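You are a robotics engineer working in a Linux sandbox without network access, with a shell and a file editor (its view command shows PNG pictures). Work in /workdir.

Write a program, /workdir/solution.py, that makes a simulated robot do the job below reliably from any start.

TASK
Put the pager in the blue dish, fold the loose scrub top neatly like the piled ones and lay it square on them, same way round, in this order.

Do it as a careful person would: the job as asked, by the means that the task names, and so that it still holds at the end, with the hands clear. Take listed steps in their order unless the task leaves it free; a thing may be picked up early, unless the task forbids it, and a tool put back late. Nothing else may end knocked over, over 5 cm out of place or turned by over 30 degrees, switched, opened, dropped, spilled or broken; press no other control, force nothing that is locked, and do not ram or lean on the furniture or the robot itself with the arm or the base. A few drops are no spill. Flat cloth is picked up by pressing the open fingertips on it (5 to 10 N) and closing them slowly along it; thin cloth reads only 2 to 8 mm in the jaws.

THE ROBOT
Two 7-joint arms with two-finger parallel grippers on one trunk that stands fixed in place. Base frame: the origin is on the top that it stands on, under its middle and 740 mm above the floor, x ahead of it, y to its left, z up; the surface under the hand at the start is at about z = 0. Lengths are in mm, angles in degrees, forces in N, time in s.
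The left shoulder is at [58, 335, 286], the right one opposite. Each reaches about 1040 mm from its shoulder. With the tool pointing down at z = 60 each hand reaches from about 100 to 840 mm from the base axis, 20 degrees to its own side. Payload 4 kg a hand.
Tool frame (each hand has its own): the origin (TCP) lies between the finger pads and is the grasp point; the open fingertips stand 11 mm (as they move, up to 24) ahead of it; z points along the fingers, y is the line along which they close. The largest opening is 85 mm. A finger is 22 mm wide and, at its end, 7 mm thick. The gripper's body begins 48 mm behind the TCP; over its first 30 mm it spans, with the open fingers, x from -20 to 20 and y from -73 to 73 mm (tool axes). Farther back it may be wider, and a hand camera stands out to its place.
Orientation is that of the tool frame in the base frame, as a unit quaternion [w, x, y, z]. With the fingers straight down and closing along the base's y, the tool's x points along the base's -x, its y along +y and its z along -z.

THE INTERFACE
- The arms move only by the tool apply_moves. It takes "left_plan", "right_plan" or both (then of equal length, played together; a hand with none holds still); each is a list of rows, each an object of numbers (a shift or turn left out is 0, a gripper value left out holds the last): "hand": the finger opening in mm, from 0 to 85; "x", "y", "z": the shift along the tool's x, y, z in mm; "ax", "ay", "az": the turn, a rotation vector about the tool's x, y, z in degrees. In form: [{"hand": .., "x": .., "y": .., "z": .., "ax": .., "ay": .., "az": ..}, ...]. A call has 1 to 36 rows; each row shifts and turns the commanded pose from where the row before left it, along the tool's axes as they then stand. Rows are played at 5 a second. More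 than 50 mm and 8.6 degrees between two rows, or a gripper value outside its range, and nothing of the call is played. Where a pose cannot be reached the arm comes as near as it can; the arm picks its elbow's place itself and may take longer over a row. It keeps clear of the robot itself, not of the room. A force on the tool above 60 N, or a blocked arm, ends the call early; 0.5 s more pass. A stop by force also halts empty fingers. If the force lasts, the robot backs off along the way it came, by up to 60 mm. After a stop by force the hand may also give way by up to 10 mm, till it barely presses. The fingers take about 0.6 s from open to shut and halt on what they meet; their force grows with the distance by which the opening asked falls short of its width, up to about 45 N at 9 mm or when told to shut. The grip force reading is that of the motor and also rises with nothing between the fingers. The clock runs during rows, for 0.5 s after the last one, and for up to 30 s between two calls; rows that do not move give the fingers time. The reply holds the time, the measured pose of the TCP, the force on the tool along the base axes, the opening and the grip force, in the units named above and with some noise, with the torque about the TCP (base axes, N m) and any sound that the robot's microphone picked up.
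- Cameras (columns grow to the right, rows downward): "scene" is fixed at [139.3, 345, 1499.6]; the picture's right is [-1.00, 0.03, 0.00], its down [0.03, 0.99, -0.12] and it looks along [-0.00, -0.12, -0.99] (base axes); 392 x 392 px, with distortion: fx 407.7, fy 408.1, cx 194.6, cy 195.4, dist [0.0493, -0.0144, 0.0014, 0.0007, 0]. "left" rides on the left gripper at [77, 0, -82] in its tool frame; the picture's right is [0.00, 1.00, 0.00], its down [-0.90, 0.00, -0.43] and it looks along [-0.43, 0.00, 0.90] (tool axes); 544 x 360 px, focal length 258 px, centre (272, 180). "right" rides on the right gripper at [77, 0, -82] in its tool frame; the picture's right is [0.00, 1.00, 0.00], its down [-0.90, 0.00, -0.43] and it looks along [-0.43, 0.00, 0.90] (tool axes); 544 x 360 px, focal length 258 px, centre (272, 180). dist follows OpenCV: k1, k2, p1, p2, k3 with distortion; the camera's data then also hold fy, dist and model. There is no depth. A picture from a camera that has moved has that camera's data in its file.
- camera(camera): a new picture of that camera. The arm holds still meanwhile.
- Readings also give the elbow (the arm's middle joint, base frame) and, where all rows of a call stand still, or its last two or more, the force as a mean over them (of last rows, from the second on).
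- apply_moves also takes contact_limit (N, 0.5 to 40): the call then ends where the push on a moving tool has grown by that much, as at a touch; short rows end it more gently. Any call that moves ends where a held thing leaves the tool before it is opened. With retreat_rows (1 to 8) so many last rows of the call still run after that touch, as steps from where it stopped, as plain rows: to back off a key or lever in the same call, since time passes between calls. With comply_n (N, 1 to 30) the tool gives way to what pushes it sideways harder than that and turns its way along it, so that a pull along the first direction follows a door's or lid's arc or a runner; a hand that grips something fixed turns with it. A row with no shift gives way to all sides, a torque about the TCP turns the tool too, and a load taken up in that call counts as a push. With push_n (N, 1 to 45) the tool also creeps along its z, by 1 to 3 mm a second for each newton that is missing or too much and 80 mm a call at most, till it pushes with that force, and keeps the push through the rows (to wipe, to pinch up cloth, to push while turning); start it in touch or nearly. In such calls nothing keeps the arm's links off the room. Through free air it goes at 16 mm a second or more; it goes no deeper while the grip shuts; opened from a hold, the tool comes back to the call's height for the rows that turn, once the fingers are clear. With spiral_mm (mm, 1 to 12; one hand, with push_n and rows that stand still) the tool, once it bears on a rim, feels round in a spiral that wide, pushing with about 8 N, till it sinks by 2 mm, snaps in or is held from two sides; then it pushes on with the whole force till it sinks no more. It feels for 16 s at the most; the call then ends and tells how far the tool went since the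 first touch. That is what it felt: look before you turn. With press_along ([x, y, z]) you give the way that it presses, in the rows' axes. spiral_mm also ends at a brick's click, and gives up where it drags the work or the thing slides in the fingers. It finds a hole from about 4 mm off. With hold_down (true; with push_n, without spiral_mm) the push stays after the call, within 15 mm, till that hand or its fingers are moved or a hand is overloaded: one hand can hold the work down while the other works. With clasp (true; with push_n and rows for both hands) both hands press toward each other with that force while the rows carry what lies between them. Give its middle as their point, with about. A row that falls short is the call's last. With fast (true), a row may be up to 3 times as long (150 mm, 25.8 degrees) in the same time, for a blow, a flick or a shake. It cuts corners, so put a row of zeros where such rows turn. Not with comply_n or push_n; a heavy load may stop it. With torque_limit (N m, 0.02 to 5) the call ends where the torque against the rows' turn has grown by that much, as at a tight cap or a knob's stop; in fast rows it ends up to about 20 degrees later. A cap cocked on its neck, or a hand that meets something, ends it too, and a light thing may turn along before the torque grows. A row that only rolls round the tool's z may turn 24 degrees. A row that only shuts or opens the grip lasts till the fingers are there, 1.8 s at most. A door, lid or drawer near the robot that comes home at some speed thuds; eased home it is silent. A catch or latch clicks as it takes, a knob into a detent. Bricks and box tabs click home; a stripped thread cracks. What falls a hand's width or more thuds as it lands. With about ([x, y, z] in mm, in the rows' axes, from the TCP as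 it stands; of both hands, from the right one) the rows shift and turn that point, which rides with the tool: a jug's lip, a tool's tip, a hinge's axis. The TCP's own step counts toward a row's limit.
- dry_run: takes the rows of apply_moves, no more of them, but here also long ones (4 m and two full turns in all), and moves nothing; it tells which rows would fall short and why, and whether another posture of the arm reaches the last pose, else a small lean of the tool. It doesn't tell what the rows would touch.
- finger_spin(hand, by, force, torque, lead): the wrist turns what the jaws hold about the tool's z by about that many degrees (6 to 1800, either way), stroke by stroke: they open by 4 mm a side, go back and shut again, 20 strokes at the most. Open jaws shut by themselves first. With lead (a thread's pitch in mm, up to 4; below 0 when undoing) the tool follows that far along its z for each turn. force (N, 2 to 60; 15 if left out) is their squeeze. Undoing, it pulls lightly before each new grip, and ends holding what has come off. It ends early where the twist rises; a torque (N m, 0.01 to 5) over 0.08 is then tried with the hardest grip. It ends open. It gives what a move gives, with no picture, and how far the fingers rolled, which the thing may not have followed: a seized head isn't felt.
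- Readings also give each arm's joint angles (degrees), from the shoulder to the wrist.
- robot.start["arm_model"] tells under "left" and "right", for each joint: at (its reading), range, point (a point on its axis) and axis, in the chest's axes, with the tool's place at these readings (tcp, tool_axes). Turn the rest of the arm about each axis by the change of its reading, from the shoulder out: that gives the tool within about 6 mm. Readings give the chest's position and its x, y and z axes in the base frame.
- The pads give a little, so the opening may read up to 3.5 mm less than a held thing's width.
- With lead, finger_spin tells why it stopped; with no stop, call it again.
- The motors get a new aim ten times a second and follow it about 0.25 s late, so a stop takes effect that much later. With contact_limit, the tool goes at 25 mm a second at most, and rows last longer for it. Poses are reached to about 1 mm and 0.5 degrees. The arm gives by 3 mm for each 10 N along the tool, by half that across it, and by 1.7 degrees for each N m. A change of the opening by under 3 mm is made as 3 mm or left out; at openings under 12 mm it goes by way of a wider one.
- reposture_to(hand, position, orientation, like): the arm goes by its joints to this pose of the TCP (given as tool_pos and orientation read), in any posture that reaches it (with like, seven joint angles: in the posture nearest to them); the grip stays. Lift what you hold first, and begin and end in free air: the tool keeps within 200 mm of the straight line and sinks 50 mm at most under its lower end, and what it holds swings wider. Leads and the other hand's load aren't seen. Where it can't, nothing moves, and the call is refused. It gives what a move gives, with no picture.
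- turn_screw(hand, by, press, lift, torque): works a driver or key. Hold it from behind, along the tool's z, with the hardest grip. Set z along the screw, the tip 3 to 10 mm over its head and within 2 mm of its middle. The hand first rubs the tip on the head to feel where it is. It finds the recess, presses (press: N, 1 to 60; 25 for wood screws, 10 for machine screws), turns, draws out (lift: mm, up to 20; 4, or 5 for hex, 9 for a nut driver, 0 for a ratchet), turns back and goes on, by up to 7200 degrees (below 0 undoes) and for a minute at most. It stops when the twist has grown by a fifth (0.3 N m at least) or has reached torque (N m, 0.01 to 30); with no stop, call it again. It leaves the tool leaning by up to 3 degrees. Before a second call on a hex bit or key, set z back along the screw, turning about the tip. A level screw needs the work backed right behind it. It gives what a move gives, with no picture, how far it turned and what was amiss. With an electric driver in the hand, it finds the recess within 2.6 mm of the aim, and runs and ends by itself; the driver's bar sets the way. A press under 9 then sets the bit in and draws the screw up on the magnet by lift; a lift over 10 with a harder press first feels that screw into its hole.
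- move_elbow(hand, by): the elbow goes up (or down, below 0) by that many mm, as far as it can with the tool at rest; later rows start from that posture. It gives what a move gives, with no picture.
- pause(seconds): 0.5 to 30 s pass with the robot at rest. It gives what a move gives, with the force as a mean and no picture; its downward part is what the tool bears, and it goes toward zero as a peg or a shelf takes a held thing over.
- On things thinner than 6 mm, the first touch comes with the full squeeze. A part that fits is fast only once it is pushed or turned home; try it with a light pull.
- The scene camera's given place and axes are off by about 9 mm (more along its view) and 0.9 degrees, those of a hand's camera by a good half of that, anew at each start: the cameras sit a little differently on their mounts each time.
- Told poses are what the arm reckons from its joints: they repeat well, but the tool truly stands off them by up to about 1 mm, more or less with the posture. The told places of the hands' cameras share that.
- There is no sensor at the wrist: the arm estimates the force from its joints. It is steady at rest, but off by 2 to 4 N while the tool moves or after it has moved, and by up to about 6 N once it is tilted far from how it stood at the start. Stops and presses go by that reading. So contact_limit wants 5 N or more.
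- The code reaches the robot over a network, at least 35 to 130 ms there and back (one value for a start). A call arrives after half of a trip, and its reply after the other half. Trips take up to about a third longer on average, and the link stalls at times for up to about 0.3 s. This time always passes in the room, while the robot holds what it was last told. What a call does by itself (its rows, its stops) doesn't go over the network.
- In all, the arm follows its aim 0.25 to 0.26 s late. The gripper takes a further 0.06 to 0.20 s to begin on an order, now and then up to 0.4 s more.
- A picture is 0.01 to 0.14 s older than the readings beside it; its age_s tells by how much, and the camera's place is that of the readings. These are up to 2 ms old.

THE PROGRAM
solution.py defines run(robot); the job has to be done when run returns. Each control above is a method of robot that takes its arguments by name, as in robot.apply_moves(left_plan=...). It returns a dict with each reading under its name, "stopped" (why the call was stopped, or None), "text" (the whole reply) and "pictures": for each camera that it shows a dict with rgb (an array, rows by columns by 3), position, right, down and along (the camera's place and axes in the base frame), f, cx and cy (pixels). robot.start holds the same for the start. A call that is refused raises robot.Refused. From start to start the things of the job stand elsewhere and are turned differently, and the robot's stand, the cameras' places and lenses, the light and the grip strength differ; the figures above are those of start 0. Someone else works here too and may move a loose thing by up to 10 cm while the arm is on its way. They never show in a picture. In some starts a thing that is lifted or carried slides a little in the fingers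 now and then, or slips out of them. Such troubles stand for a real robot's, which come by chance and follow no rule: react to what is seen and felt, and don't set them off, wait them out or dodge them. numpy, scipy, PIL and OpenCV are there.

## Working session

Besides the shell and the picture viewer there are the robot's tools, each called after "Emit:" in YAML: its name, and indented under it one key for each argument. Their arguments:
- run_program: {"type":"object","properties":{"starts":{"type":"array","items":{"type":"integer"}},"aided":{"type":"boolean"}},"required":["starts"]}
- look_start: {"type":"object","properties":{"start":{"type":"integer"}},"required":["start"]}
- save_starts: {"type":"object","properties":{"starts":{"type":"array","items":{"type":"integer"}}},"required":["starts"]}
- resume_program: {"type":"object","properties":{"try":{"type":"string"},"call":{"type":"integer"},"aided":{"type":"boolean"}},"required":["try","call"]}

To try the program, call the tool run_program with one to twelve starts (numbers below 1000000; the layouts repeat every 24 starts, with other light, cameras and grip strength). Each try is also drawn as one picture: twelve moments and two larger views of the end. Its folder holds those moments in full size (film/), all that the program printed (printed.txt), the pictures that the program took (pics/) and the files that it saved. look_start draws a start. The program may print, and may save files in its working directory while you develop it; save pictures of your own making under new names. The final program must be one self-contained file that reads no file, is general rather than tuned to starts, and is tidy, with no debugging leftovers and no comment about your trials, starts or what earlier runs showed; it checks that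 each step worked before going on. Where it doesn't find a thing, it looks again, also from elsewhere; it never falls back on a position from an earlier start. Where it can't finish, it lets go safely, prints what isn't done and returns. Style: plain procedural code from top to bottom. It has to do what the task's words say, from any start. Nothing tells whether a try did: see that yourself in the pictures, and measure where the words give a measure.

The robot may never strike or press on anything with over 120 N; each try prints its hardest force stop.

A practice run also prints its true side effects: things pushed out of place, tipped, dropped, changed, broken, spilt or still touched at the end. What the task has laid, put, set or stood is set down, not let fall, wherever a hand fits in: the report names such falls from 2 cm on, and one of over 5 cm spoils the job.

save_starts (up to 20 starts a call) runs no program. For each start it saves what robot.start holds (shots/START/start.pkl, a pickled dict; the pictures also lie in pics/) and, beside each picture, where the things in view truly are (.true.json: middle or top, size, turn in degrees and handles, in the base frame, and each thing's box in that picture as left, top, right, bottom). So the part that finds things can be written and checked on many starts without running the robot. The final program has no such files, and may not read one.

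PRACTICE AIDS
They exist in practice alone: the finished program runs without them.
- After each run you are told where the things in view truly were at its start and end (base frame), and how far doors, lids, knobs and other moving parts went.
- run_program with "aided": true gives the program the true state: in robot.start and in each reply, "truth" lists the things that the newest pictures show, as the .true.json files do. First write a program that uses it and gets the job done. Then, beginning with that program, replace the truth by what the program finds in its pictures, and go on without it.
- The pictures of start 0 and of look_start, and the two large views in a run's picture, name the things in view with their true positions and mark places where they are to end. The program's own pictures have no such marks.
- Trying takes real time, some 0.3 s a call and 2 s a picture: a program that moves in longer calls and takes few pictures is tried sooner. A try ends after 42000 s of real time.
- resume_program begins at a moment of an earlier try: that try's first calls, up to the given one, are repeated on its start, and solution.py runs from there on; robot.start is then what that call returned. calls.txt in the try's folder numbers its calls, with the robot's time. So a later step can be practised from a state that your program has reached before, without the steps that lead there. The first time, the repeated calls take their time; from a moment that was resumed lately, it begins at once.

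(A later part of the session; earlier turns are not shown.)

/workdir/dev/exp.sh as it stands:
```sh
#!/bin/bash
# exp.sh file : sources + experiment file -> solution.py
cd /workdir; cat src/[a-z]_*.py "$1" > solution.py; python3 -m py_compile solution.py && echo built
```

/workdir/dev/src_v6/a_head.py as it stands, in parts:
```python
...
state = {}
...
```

Emit:
run_program:
  starts: [322,323,324,325,326,327]

```text
start 322: the program ran to its end; ended at 238 s after 95 calls; force stops 0; side effects: none; picture: runs/086_start322/film.png
truly, at the start (base frame, mm): pager middle [166.0, -141.0, 10.0], turned 131.0 degrees; dish top [308.0, 608.0, 4.0], turned 52.0 degrees; teal scrub top middle [313.0, 275.0, 7.0], its own corners (two of the hem, then the upper outer ends) [[568.0, 400.0, 2.0], [346.0, -44.0, 2.0], [363.0, -33.0, 5.0], [267.0, 338.0, 9.0]], the middle of its top edge [500.0, 326.0, 6.0], 49% lying open; blue dish middle [308.0, 608.0, 13.0], turned 52.0 degrees; folded teal scrub top middle [380.0, -315.0, 49.0], turned 84.0 degrees; folded teal scrub top middle [371.0, -303.0, 29.0], turned 85.0 degrees; folded teal scrub top middle [365.0, -306.0, 9.0], turned 82.0 degrees
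truly, at the end (base frame, mm): pager middle [309.0, 610.0, 14.0], turned -128.0 degrees; dish top [308.0, 608.0, 4.0], turned 52.0 degrees; teal scrub top middle [390.0, -314.0, 71.0], its own corners (two of the hem, then the upper outer ends) [[250.0, -373.0, 68.0], [254.0, -242.0, 69.0], [332.0, -346.0, 75.0], [286.0, -385.0, 69.0]], the middle of its top edge [229.0, -281.0, 61.0], 29% lying open; folded teal scrub top middle [380.0, -315.0, 49.0], turned 84.0 degrees; folded teal scrub top middle [371.0, -303.0, 29.0], turned 85.0 degrees; folded teal scrub top middle [365.0, -306.0, 9.0], turned 82.0 degrees
The pager is in the dish and the folded top lies on the pile.

start 323: the program ran to its end; ended at 232 s after 99 calls; force stops 0; side effects: none; picture: runs/086_start323/film.png
truly, at the start (base frame, mm): pager middle [99.0, -69.0, 10.0], turned 67.0 degrees; dish top [200.0, 590.0, 4.0], turned 89.0 degrees; teal scrub top middle [314.0, 270.0, 7.0], its own corners (two of the hem, then the upper outer ends) [[571.0, 393.0, 2.0], [345.0, -49.0, 2.0], [362.0, -39.0, 5.0], [268.0, 334.0, 9.0]], the middle of its top edge [502.0, 320.0, 6.0], 49% lying open; blue dish middle [200.0, 590.0, 13.0], turned 89.0 degrees; folded teal scrub top middle [367.0, -340.0, 49.0], turned 96.0 degrees; folded teal scrub top middle [358.0, -342.0, 29.0], turned 98.0 degrees
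truly, at the end (base frame, mm): pager middle [202.0, 594.0, 14.0], turned -91.0 degrees; dish top [200.0, 591.0, 4.0], turned 89.0 degrees; teal scrub top middle [379.0, -339.0, 70.0], its own corners (two of the hem, then the upper outer ends) [[245.0, -408.0, 66.0], [217.0, -294.0, 67.0], [355.0, -382.0, 80.0], [313.0, -453.0, 69.0]], the middle of its top edge [213.0, -356.0, 61.0], 29% lying open; folded teal scrub top middle [367.0, -340.0, 49.0], turned 96.0 degrees; folded teal scrub top middle [358.0, -342.0, 29.0], turned 98.0 degrees; folded teal scrub top middle [353.0, -348.0, 9.0], turned 95.0 degrees; long red sample tube middle [497.0, -545.0, 59.0], turned 90.0 degrees
The pager is in the dish and the folded top lies on the pile.

start 324: the program ran to its end; ended at 139 s after 94 calls; force stops 0; side effects: pager was let fall 4 cm into its place; picture: runs/086_start324/film.png
truly, at the start (base frame, mm): pager middle [103.0, -17.0, 10.0], turned 86.0 degrees; dish top [224.0, 629.0, 4.0], turned 100.0 degrees; teal scrub top middle [308.0, 284.0, 7.0], its own corners (two of the hem, then the upper outer ends) [[557.0, 420.0, 2.0], [355.0, -33.0, 2.0], [372.0, -22.0, 5.0], [258.0, 345.0, 9.0]], the middle of its top edge [492.0, 343.0, 6.0], 48% lying open; blue dish middle [224.0, 629.0, 13.0], turned 100.0 degrees; folded teal scrub top middle [394.0, -320.0, 49.0], turned 90.0 degrees; folded teal scrub top middle [385.0, -316.0, 29.0], turned 91.0 degrees
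truly, at the end (base frame, mm): pager middle [337.0, 561.0, 10.0], turned -119.0 degrees; dish top [239.0, 624.0, 4.0], turned 99.0 degrees; teal scrub top middle [308.0, 284.0, 7.0], its own corners (two of the hem, then the upper outer ends) [[557.0, 420.0, 2.0], [355.0, -33.0, 2.0], [372.0, -22.0, 5.0], [258.0, 345.0, 9.0]], the middle of its top edge [492.0, 343.0, 6.0], 48% lying open; blue dish middle [239.0, 624.0, 13.0], turned 99.0 degrees; long red sample tube middle [497.0, -545.0, 59.0], turned 90.0 degrees; short yellow sample tube middle [497.0, -583.0, 46.0], turned 90.0 degrees; folded teal scrub top middle [394.0, -320.0, 49.0], turned 90.0 degrees; short yellow sample tube middle [497.0, -621.0, 46.0], turned 90.0 degrees; long red sample tube middle [497.0, -659.0, 59.0], turned 90.0 degrees; folded teal scrub top middle [385.0, -316.0, 29.0], turned 91.0 degrees; folded teal scrub top middle [378.0, -319.0, 9.0], turned 88.0 degrees; short yellow sample tube middle [497.0, -697.0, 46.0], turned 90.0 degrees; rotor cross middle [342.0, -670.0, 23.0], turned 90.0 degrees; short yellow sample tube middle [497.0, -735.0, 46.0], turned 90.0 degrees
Taking the pager anew: the fingers missed the pager.
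Taking the pager anew: the fingers missed the pager.
Taking the pager anew: the fingers missed the pager.
Taking the pager anew: the fingers missed the pager.
Taking the pager anew: the fingers missed the pager.
Taking the pager anew: the fingers missed the pager.
Stopped: the pager would not stay in the fingers. Not done: putting the pager in the dish, measuring the pile, spreading the top, turning it over, folding its far side, folding it across, turning the packet, laying it on the pile, checking that it lies square.

start 325: the program ran to its end; ended at 224 s after 95 calls; force stops 0; side effects: none; picture: runs/086_start325/film.png
truly, at the start (base frame, mm): pager middle [205.0, -91.0, 10.0], turned 65.0 degrees; dish top [360.0, 613.0, 4.0], turned 66.0 degrees; teal scrub top middle [327.0, 241.0, 7.0], its own corners (two of the hem, then the upper outer ends) [[579.0, 374.0, 2.0], [370.0, -76.0, 2.0], [387.0, -66.0, 5.0], [279.0, 303.0, 9.0]], the middle of its top edge [513.0, 298.0, 6.0], 49% lying open; blue dish middle [360.0, 613.0, 13.0], turned 66.0 degrees; folded teal scrub top middle [367.0, -321.0, 49.0], turned 87.0 degrees; folded teal scrub top middle [357.0, -313.0, 29.0], turned 88.0 degrees
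truly, at the end (base frame, mm): pager middle [359.0, 611.0, 14.0], turned -114.0 degrees; dish top [361.0, 613.0, 4.0], turned 66.0 degrees; teal scrub top middle [372.0, -321.0, 70.0], its own corners (two of the hem, then the upper outer ends) [[220.0, -372.0, 69.0], [235.0, -261.0, 76.0], [318.0, -363.0, 75.0], [284.0, -419.0, 69.0]], the middle of its top edge [201.0, -314.0, 61.0], 28% lying open; folded teal scrub top middle [367.0, -321.0, 49.0], turned 87.0 degrees; folded teal scrub top middle [357.0, -313.0, 29.0], turned 88.0 degrees; folded teal scrub top middle [351.0, -316.0, 9.0], turned 86.0 degrees
The pager is in the dish and the folded top lies on the pile.

start 326: the program ran to its end; ended at 224 s after 98 calls; force stops 0; side effects: none; picture: runs/086_start326/film.png
truly, at the start (base frame, mm): pager middle [136.0, -50.0, 10.0], turned 125.0 degrees; dish top [347.0, 670.0, 4.0], turned 58.0 degrees; teal scrub top middle [326.0, 270.0, 7.0], its own corners (two of the hem, then the upper outer ends) [[574.0, 408.0, 2.0], [377.0, -47.0, 2.0], [393.0, -36.0, 5.0], [277.0, 330.0, 9.0]], the middle of its top edge [511.0, 331.0, 6.0], 49% lying open; blue dish middle [347.0, 670.0, 13.0], turned 58.0 degrees; folded teal scrub top middle [337.0, -324.0, 49.0], turned 92.0 degrees; folded teal scrub top middle [328.0, -322.0, 29.0], turned 93.0 degrees; folded teal scrub top middle [322.0, -326.0, 9.0], turned 90.0 degrees
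truly, at the end (base frame, mm): pager middle [349.0, 673.0, 14.0], turned -122.0 degrees; dish top [347.0, 671.0, 4.0], turned 58.0 degrees; teal scrub top middle [330.0, -320.0, 72.0], its own corners (two of the hem, then the upper outer ends) [[211.0, -389.0, 66.0], [201.0, -281.0, 77.0], [272.0, -366.0, 75.0], [277.0, -415.0, 69.0]], the middle of its top edge [172.0, -320.0, 61.0], 28% lying open; folded teal scrub top middle [337.0, -324.0, 49.0], turned 92.0 degrees; folded teal scrub top middle [328.0, -322.0, 29.0], turned 93.0 degrees; folded teal scrub top middle [322.0, -326.0, 9.0], turned 90.0 degrees
The pager is in the dish and the folded top lies on the pile.

start 327: the program ran to its end; ended at 277 s after 110 calls; force stops 0; side effects: none; picture: runs/086_start327/film.png
truly, at the start (base frame, mm): pager middle [455.0, -462.0, 10.0], turned -171.0 degrees; dish top [127.0, 195.0, 4.0], turned 138.0 degrees; teal scrub top middle [319.0, -69.0, 7.0], its own corners (two of the hem, then the upper outer ends) [[405.0, 202.0, 2.0], [573.0, -264.0, 2.0], [578.0, -245.0, 5.0], [242.0, -59.0, 9.0]], the middle of its top edge [412.0, 102.0, 6.0], 49% lying open; folded teal scrub top middle [725.0, -490.0, 49.0], turned 149.0 degrees; folded teal scrub top middle [715.0, -492.0, 29.0], turned 150.0 degrees; folded teal scrub top middle [719.0, -503.0, 9.0], turned 147.0 degrees; blue dish middle [127.0, 195.0, 13.0], turned 138.0 degrees
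truly, at the end (base frame, mm): pager middle [126.0, 196.0, 14.0], turned 137.0 degrees; dish top [127.0, 197.0, 4.0], turned 138.0 degrees; teal scrub top middle [737.0, -469.0, 73.0], its own corners (two of the hem, then the upper outer ends) [[732.0, -568.0, 73.0], [648.0, -525.0, 78.0], [749.0, -524.0, 87.0], [787.0, -518.0, 67.0]], the middle of its top edge [634.0, -612.0, 61.0], 29% lying open; folded teal scrub top middle [725.0, -491.0, 49.0], turned 149.0 degrees; folded teal scrub top middle [715.0, -492.0, 29.0], turned 150.0 degrees; blue dish middle [127.0, 197.0, 13.0], turned 138.0 degrees; folded teal scrub top middle [719.0, -503.0, 9.0], turned 147.0 degrees
The pager is in the dish and the folded top lies on the pile.
```

```bash
cd /workdir; python3 dev/fin.py 086_start322:380,-315,84 086_start323:367,-340,96 086_start325:367,-321,87 086_start326:337,-324,92 086_start327:725,-491,149
```

```text
086_start322 seen-true [ 1.4 -3.8] 0.4
   pile x -178..176 y -139..141 | fold -176 left 135/140 right -138/-138 | L 354 W 280
   end  x -174..177 y -154..147 | fold -173 left 144/146 right -152/-144 | L 352 W 301
086_start323 seen-true [ 0.  -3.6] 1.1
   pile x -177..177 y -140..142 | fold -176 left 133/141 right -139/-137 | L 354 W 282
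   end  x -181..184 y -163..149 | fold -170 left 134/145 right -159/-134 | L 365 W 313
086_start325 seen-true [ 1.7 -5.2] 0.9
   pile x -177..177 y -140..142 | fold -176 left 134/141 right -140/-137 | L 354 W 282
   end  x -170..184 y -147..142 | fold -168 left 137/140 right -145/-141 | L 353 W 289
086_start326 seen-true [ -0.4 -10. ] 0.6
   pile x -178..177 y -139..141 | fold -177 left 135/140 right -139/-138 | L 355 W 280
   end  x -170..195 y -158..145 | fold -169 left 138/139 right -149/-145 | L 365 W 302
086_start327 seen-true [-2.5 -6.7] 0.3
   pile x -179..178 y -142..145 | fold -178 left 140/145 right -141/-140 | L 357 W 288
   end  x -190..175 y -152..161 | fold -188 left 160/147 right -149/-141 | L 365 W 313
```

View /workdir/dev/t.png

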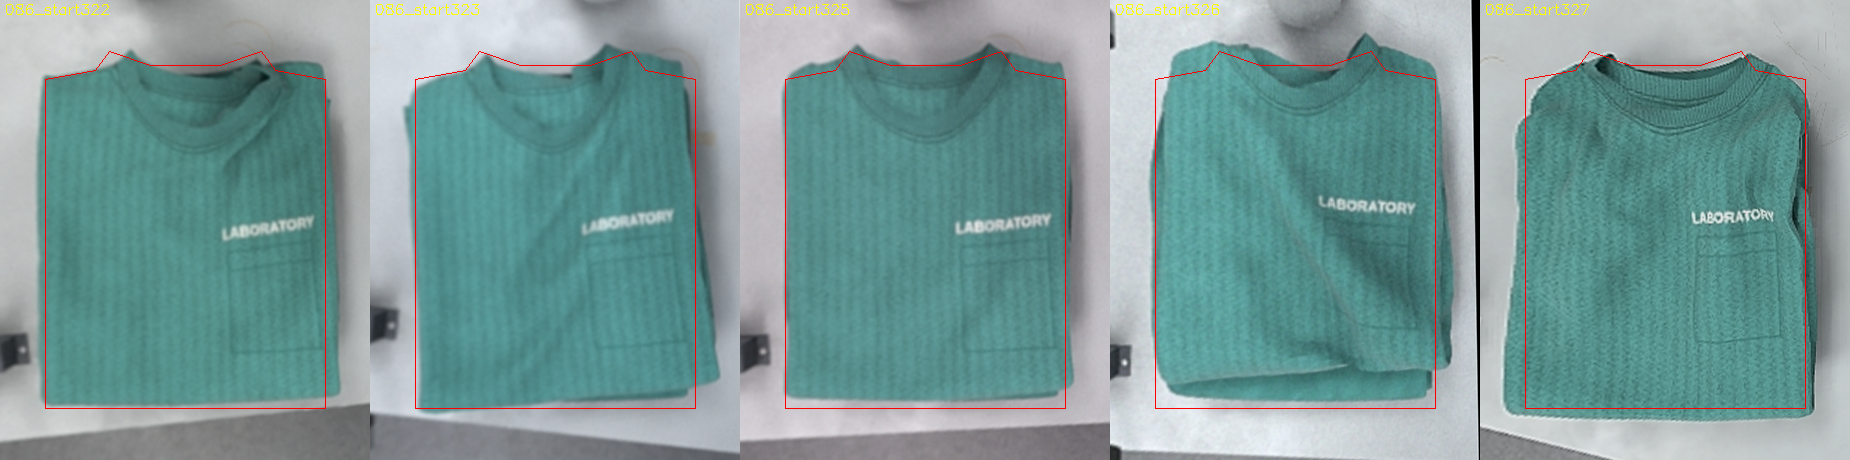

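```bash
cd /workdir; cut -c1-40 runs/086_start324/calls.txt | head -40 | tr '\n' ';'; ls runs/086_start324/pics | grep png | tr '\n' ' '; python3 - <<'E'
from PIL import Image, ImageDraw
import glob
fs=[f for f in sorted(glob.glob('runs/086_start324/pics/*.png')) if '000_' not in f][:9]
W=Image.new('RGB',(544*3,360*3))
for i,f in enumerate(fs):
    m=Image.open(f).convert('RGB'); ImageDraw.Draw(m).text((4,4),f.split('/')[-1],fill=(255,255,0)); W.paste(m,((i%3)*544,(i//3)*360))
W.save('dev/t.png')
E
```

```text
1 5.7 s apply_moves;2 5.8 s camera;3 6.0 s camera;4 11.4 s apply_moves;5 11.5 s camera;6 11.6 s camera;7 17.8 s apply_moves;8 17.8 s camera;9 18.0 s camera;10 21.7 s apply_moves;11 27.0 s reposture_to;12 31.3 s apply_moves;13 31.4 s camera;14 33.6 s apply_moves;15 35.4 s apply_moves;16 37.1 s apply_moves;17 44.9 s apply_moves;18 47.9 s apply_moves;19 47.9 s camera;20 48.8 s apply_moves;21 49.5 s apply_moves;22 50.3 s apply_moves;23 51.3 s apply_moves;24 52.4 s apply_moves;25 53.7 s apply_moves;26 59.7 s reposture_to;27 59.7 s camera;28 61.9 s apply_moves;29 62.0 s camera;30 64.6 s apply_moves;31 66.0 s apply_moves;32 67.6 s apply_moves;33 68.7 s apply_moves;34 69.9 s apply_moves;35 71.0 s apply_moves;36 72.2 s apply_moves;37 73.5 s apply_moves;38 73.6 s camera;39 75.2 s apply_moves;40 75.2 s camera;000_left.png 000_right.png 000_scene.png 003_left.png 004_right.png 007_left.png 008_right.png 011_left.png 012_right.png 018_left.png 026_left.png 036_left.png 038_left.png 049_left.png 051_left.png 062_left.png 064_left.png 075_left.png 078_left.png 088_left.png 091_left.png 101_left.png 104_left.png 
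```

View /workdir/dev/t.png

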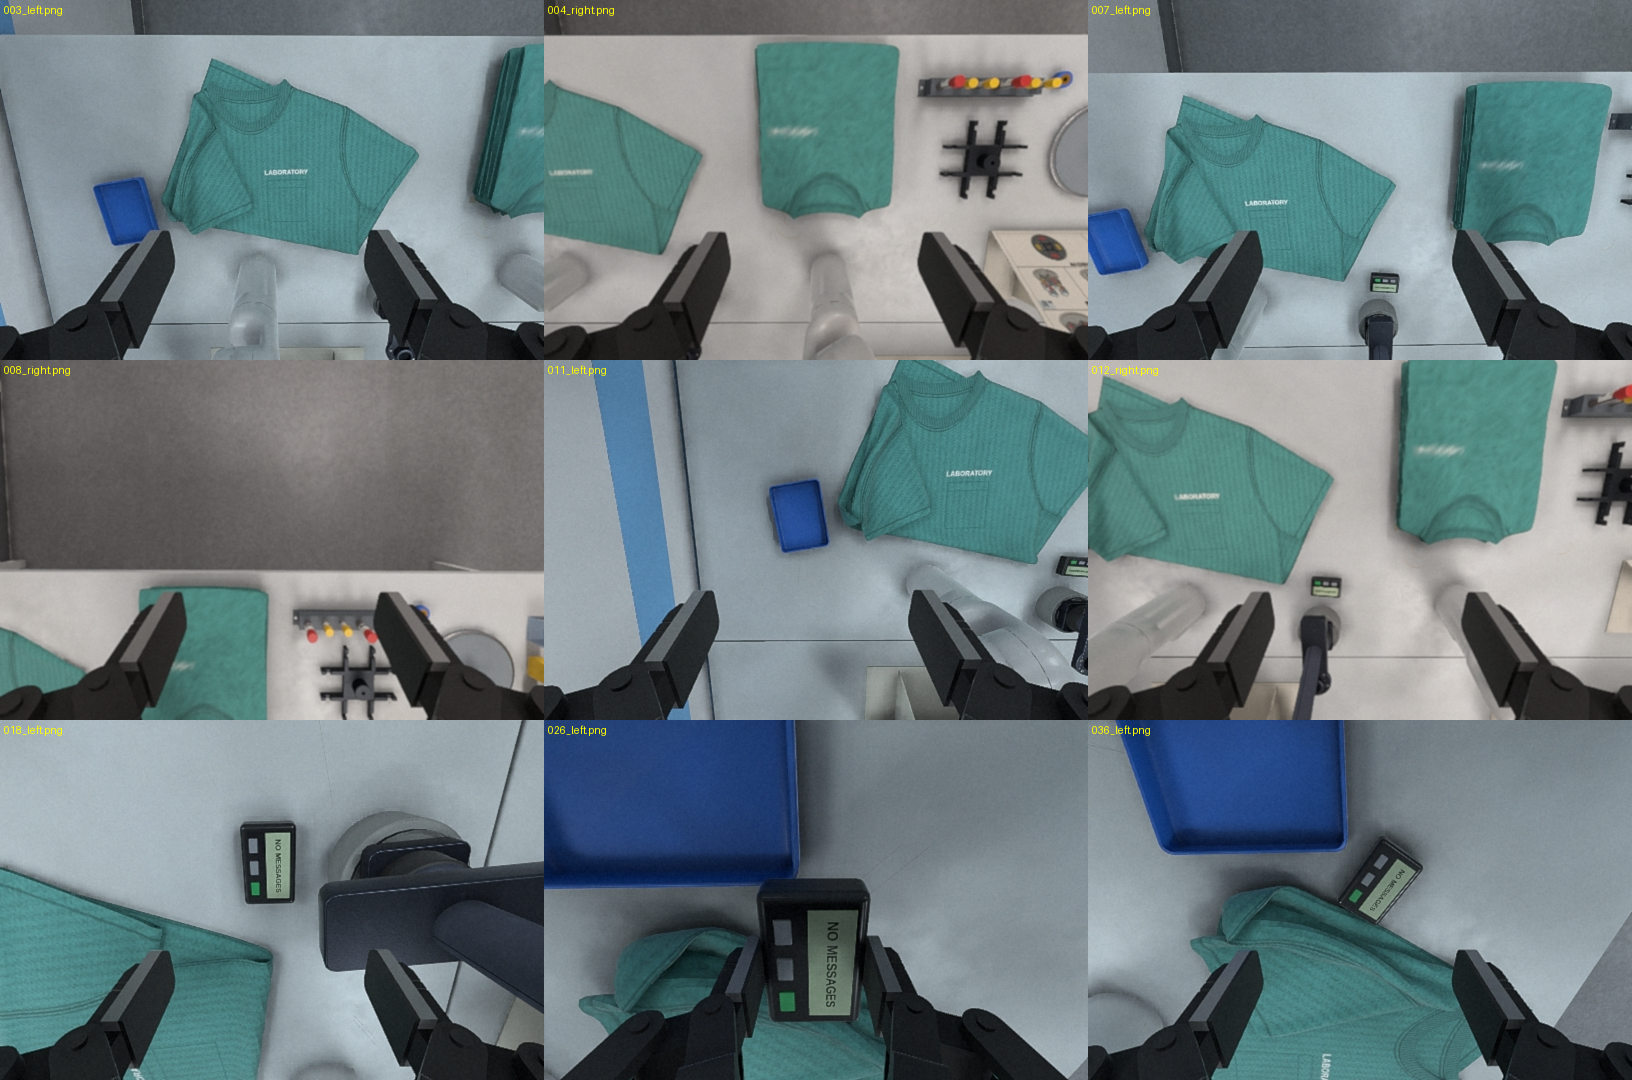

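```bash
cd /workdir; cat > dev/x_324.py <<'E'
def run(robot):
    state.update({"robot": robot, "reply": robot.start}); D['step'] = 1
    print(robot.start.get('text'))
E
dev/exp.sh dev/x_324.py
```

```text
built
```

Emit:
resume_program:
  try: "086_start324"
  call: 16
  aided: true

```text
start 324: the program ran to its end; ended at 37 s after 0 calls; force stops 0; side effects: st pager is still touched; picture: runs/087_start324/film.png
truly, at the start (base frame, mm): pager middle [103.0, -17.0, 10.0], turned 86.0 degrees; dish top [224.0, 629.0, 4.0], turned 100.0 degrees; teal scrub top middle [308.0, 284.0, 7.0], its own corners (two of the hem, then the upper outer ends) [[557.0, 420.0, 2.0], [355.0, -33.0, 2.0], [372.0, -22.0, 5.0], [258.0, 345.0, 9.0]], the middle of its top edge [492.0, 343.0, 6.0], 48% lying open; blue dish middle [224.0, 629.0, 13.0], turned 100.0 degrees; folded teal scrub top middle [394.0, -320.0, 49.0], turned 90.0 degrees; folded teal scrub top middle [385.0, -316.0, 29.0], turned 91.0 degrees
truly, at the end (base frame, mm): pager middle [104.0, -17.0, 10.0], turned 86.0 degrees; dish top [224.0, 629.0, 4.0], turned 100.0 degrees; teal scrub top middle [308.0, 284.0, 7.0], its own corners (two of the hem, then the upper outer ends) [[557.0, 420.0, 2.0], [355.0, -33.0, 2.0], [372.0, -22.0, 5.0], [258.0, 345.0, 9.0]], the middle of its top edge [492.0, 343.0, 6.0], 48% lying open; long red sample tube middle [497.0, -545.0, 59.0], turned 90.0 degrees; short yellow sample tube middle [497.0, -583.0, 46.0], turned 90.0 degrees; folded teal scrub top middle [394.0, -320.0, 49.0], turned 90.0 degrees; short yellow sample tube middle [497.0, -621.0, 46.0], turned 90.0 degrees; long red sample tube middle [497.0, -659.0, 59.0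], turned 90.0 degrees; folded teal scrub top middle [385.0, -316.0, 29.0], turned 91.0 degrees; folded teal scrub top middle [378.0, -319.0, 9.0], turned 88.0 degrees; short yellow sample tube middle [497.0, -697.0, 46.0], turned 90.0 degrees; rotor cross middle [342.0, -670.0, 23.0], turned 90.0 degrees; short yellow sample tube middle [497.0, -735.0, 46.0], turned 90.0 degrees
time_s: 37.2
left_tool_pos: [104.2, -17.5, 30.1]
left_orientation: [0.003, -0.678, 0.735, 0.0]
left_contact_force: [-0.4, -2.3, 2.7]
left_mean force: [-0.36, -2.14, 1.83]
left_torque: [0.48, 0.09, 0.2]
left_width: 46.1
left_grip_force: 24.6
left_joint angles: [-67.1, -43.3, -131.8, 123.5, -54.9, 38.4, 69.0]
left_elbow: [-68.0, 67.0, 589.1]
right_tool_pos: [387.5, -484.9, 350.1]
right_orientation: [0.0, 1.0, -0.001, -0.004]
right_contact_force: [-1.1, 0.4, 0.6]
right_mean force: [-1.04, 0.4, 0.55]
right_torque: [-0.03, -0.18, -0.05]
right_width: 85.3
right_grip_force: 0.0
right_joint angles: [-41.1, 8.1, -18.4, 90.3, 2.7, 82.4, 22.4]
right_elbow: [99.1, -372.0, 703.0]
left joints allow a turn about the tool's z of: [80.0, 0.0]
chest position: [-0.2, -0.1, 285.9]
chest axes: [[1.0, 0.0, 0.0], [0.0, 1.0, 0.0], [0.0, 0.0, 1.0]]
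```

Emit:
resume_program:
  try: "086_start324"
  call: 18
  aided: true

```text
start 324: the program ran to its end; ended at 48 s after 0 calls; force stops 0; side effects: st pager is still touched; picture: runs/088_start324/film.png
truly, at the start (base frame, mm): pager middle [103.0, -17.0, 10.0], turned 86.0 degrees; dish top [224.0, 629.0, 4.0], turned 100.0 degrees; teal scrub top middle [308.0, 284.0, 7.0], its own corners (two of the hem, then the upper outer ends) [[557.0, 420.0, 2.0], [355.0, -33.0, 2.0], [372.0, -22.0, 5.0], [258.0, 345.0, 9.0]], the middle of its top edge [492.0, 343.0, 6.0], 48% lying open; blue dish middle [224.0, 629.0, 13.0], turned 100.0 degrees; folded teal scrub top middle [394.0, -320.0, 49.0], turned 90.0 degrees; folded teal scrub top middle [385.0, -316.0, 29.0], turned 91.0 degrees
truly, at the end (base frame, mm): pager middle [318.0, 566.0, 55.0], turned -80.0 degrees; dish top [224.0, 629.0, 4.0], turned 100.0 degrees; teal scrub top middle [308.0, 284.0, 7.0], its own corners (two of the hem, then the upper outer ends) [[557.0, 420.0, 2.0], [355.0, -33.0, 2.0], [372.0, -22.0, 5.0], [258.0, 345.0, 9.0]], the middle of its top edge [492.0, 343.0, 6.0], 48% lying open; blue dish middle [224.0, 629.0, 13.0], turned 100.0 degrees; long red sample tube middle [497.0, -545.0, 59.0], turned 90.0 degrees; short yellow sample tube middle [497.0, -583.0, 46.0], turned 90.0 degrees; folded teal scrub top middle [394.0, -320.0, 49.0], turned 90.0 degrees; short yellow sample tube middle [497.0, -621.0, 46.0], turned 90.0 degrees; long red sample tube middle [497.0, -659.0, 59.0], turned 90.0 degrees; folded teal scrub top middle [385.0, -316.0, 29.0], turned 91.0 degrees; folded teal scrub top middle [378.0, -319.0, 9.0], turned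 88.0 degrees; short yellow sample tube middle [497.0, -697.0, 46.0], turned 90.0 degrees; rotor cross middle [342.0, -670.0, 23.0], turned 90.0 degrees; short yellow sample tube middle [497.0, -735.0, 46.0], turned 90.0 degrees
time_s: 47.9
left_tool_pos: [318.2, 567.0, 75.3]
left_orientation: [0.001, 0.646, 0.763, 0.001]
left_contact_force: [0.4, -2.4, 0.4]
left_torque: [0.44, 0.21, 0.0]
left_width: 46.1
left_grip_force: 23.9
left_joint angles: [-175.4, -67.0, -87.6, 121.4, -69.1, 80.3, 16.0]
left_elbow: [448.1, 287.0, 444.0]
left hand out of reach, approached as far as the arm can: row 9 (row 9: joint 1 at its end (1 is at the shoulder); short by 25.0 mm and 0.0 degrees)
right_tool_pos: [387.6, -484.9, 350.1]
right_orientation: [0.0, 1.0, -0.001, -0.003]
right_contact_force: [-1.3, 0.9, 0.6]
right_torque: [-0.1, -0.2, -0.08]
right_width: 85.3
right_grip_force: 0.1
right_joint angles: [-41.1, 8.1, -18.4, 90.3, 2.7, 82.4, 22.4]
right_elbow: [99.1, -371.9, 703.1]
left joints allow a turn about the tool's z of: [160.0, -190.0]
chest position: [-0.2, -0.1, 285.9]
chest axes: [[1.0, 0.0, 0.0], [0.0, 1.0, 0.0], [0.0, 0.0, 1.0]]
```

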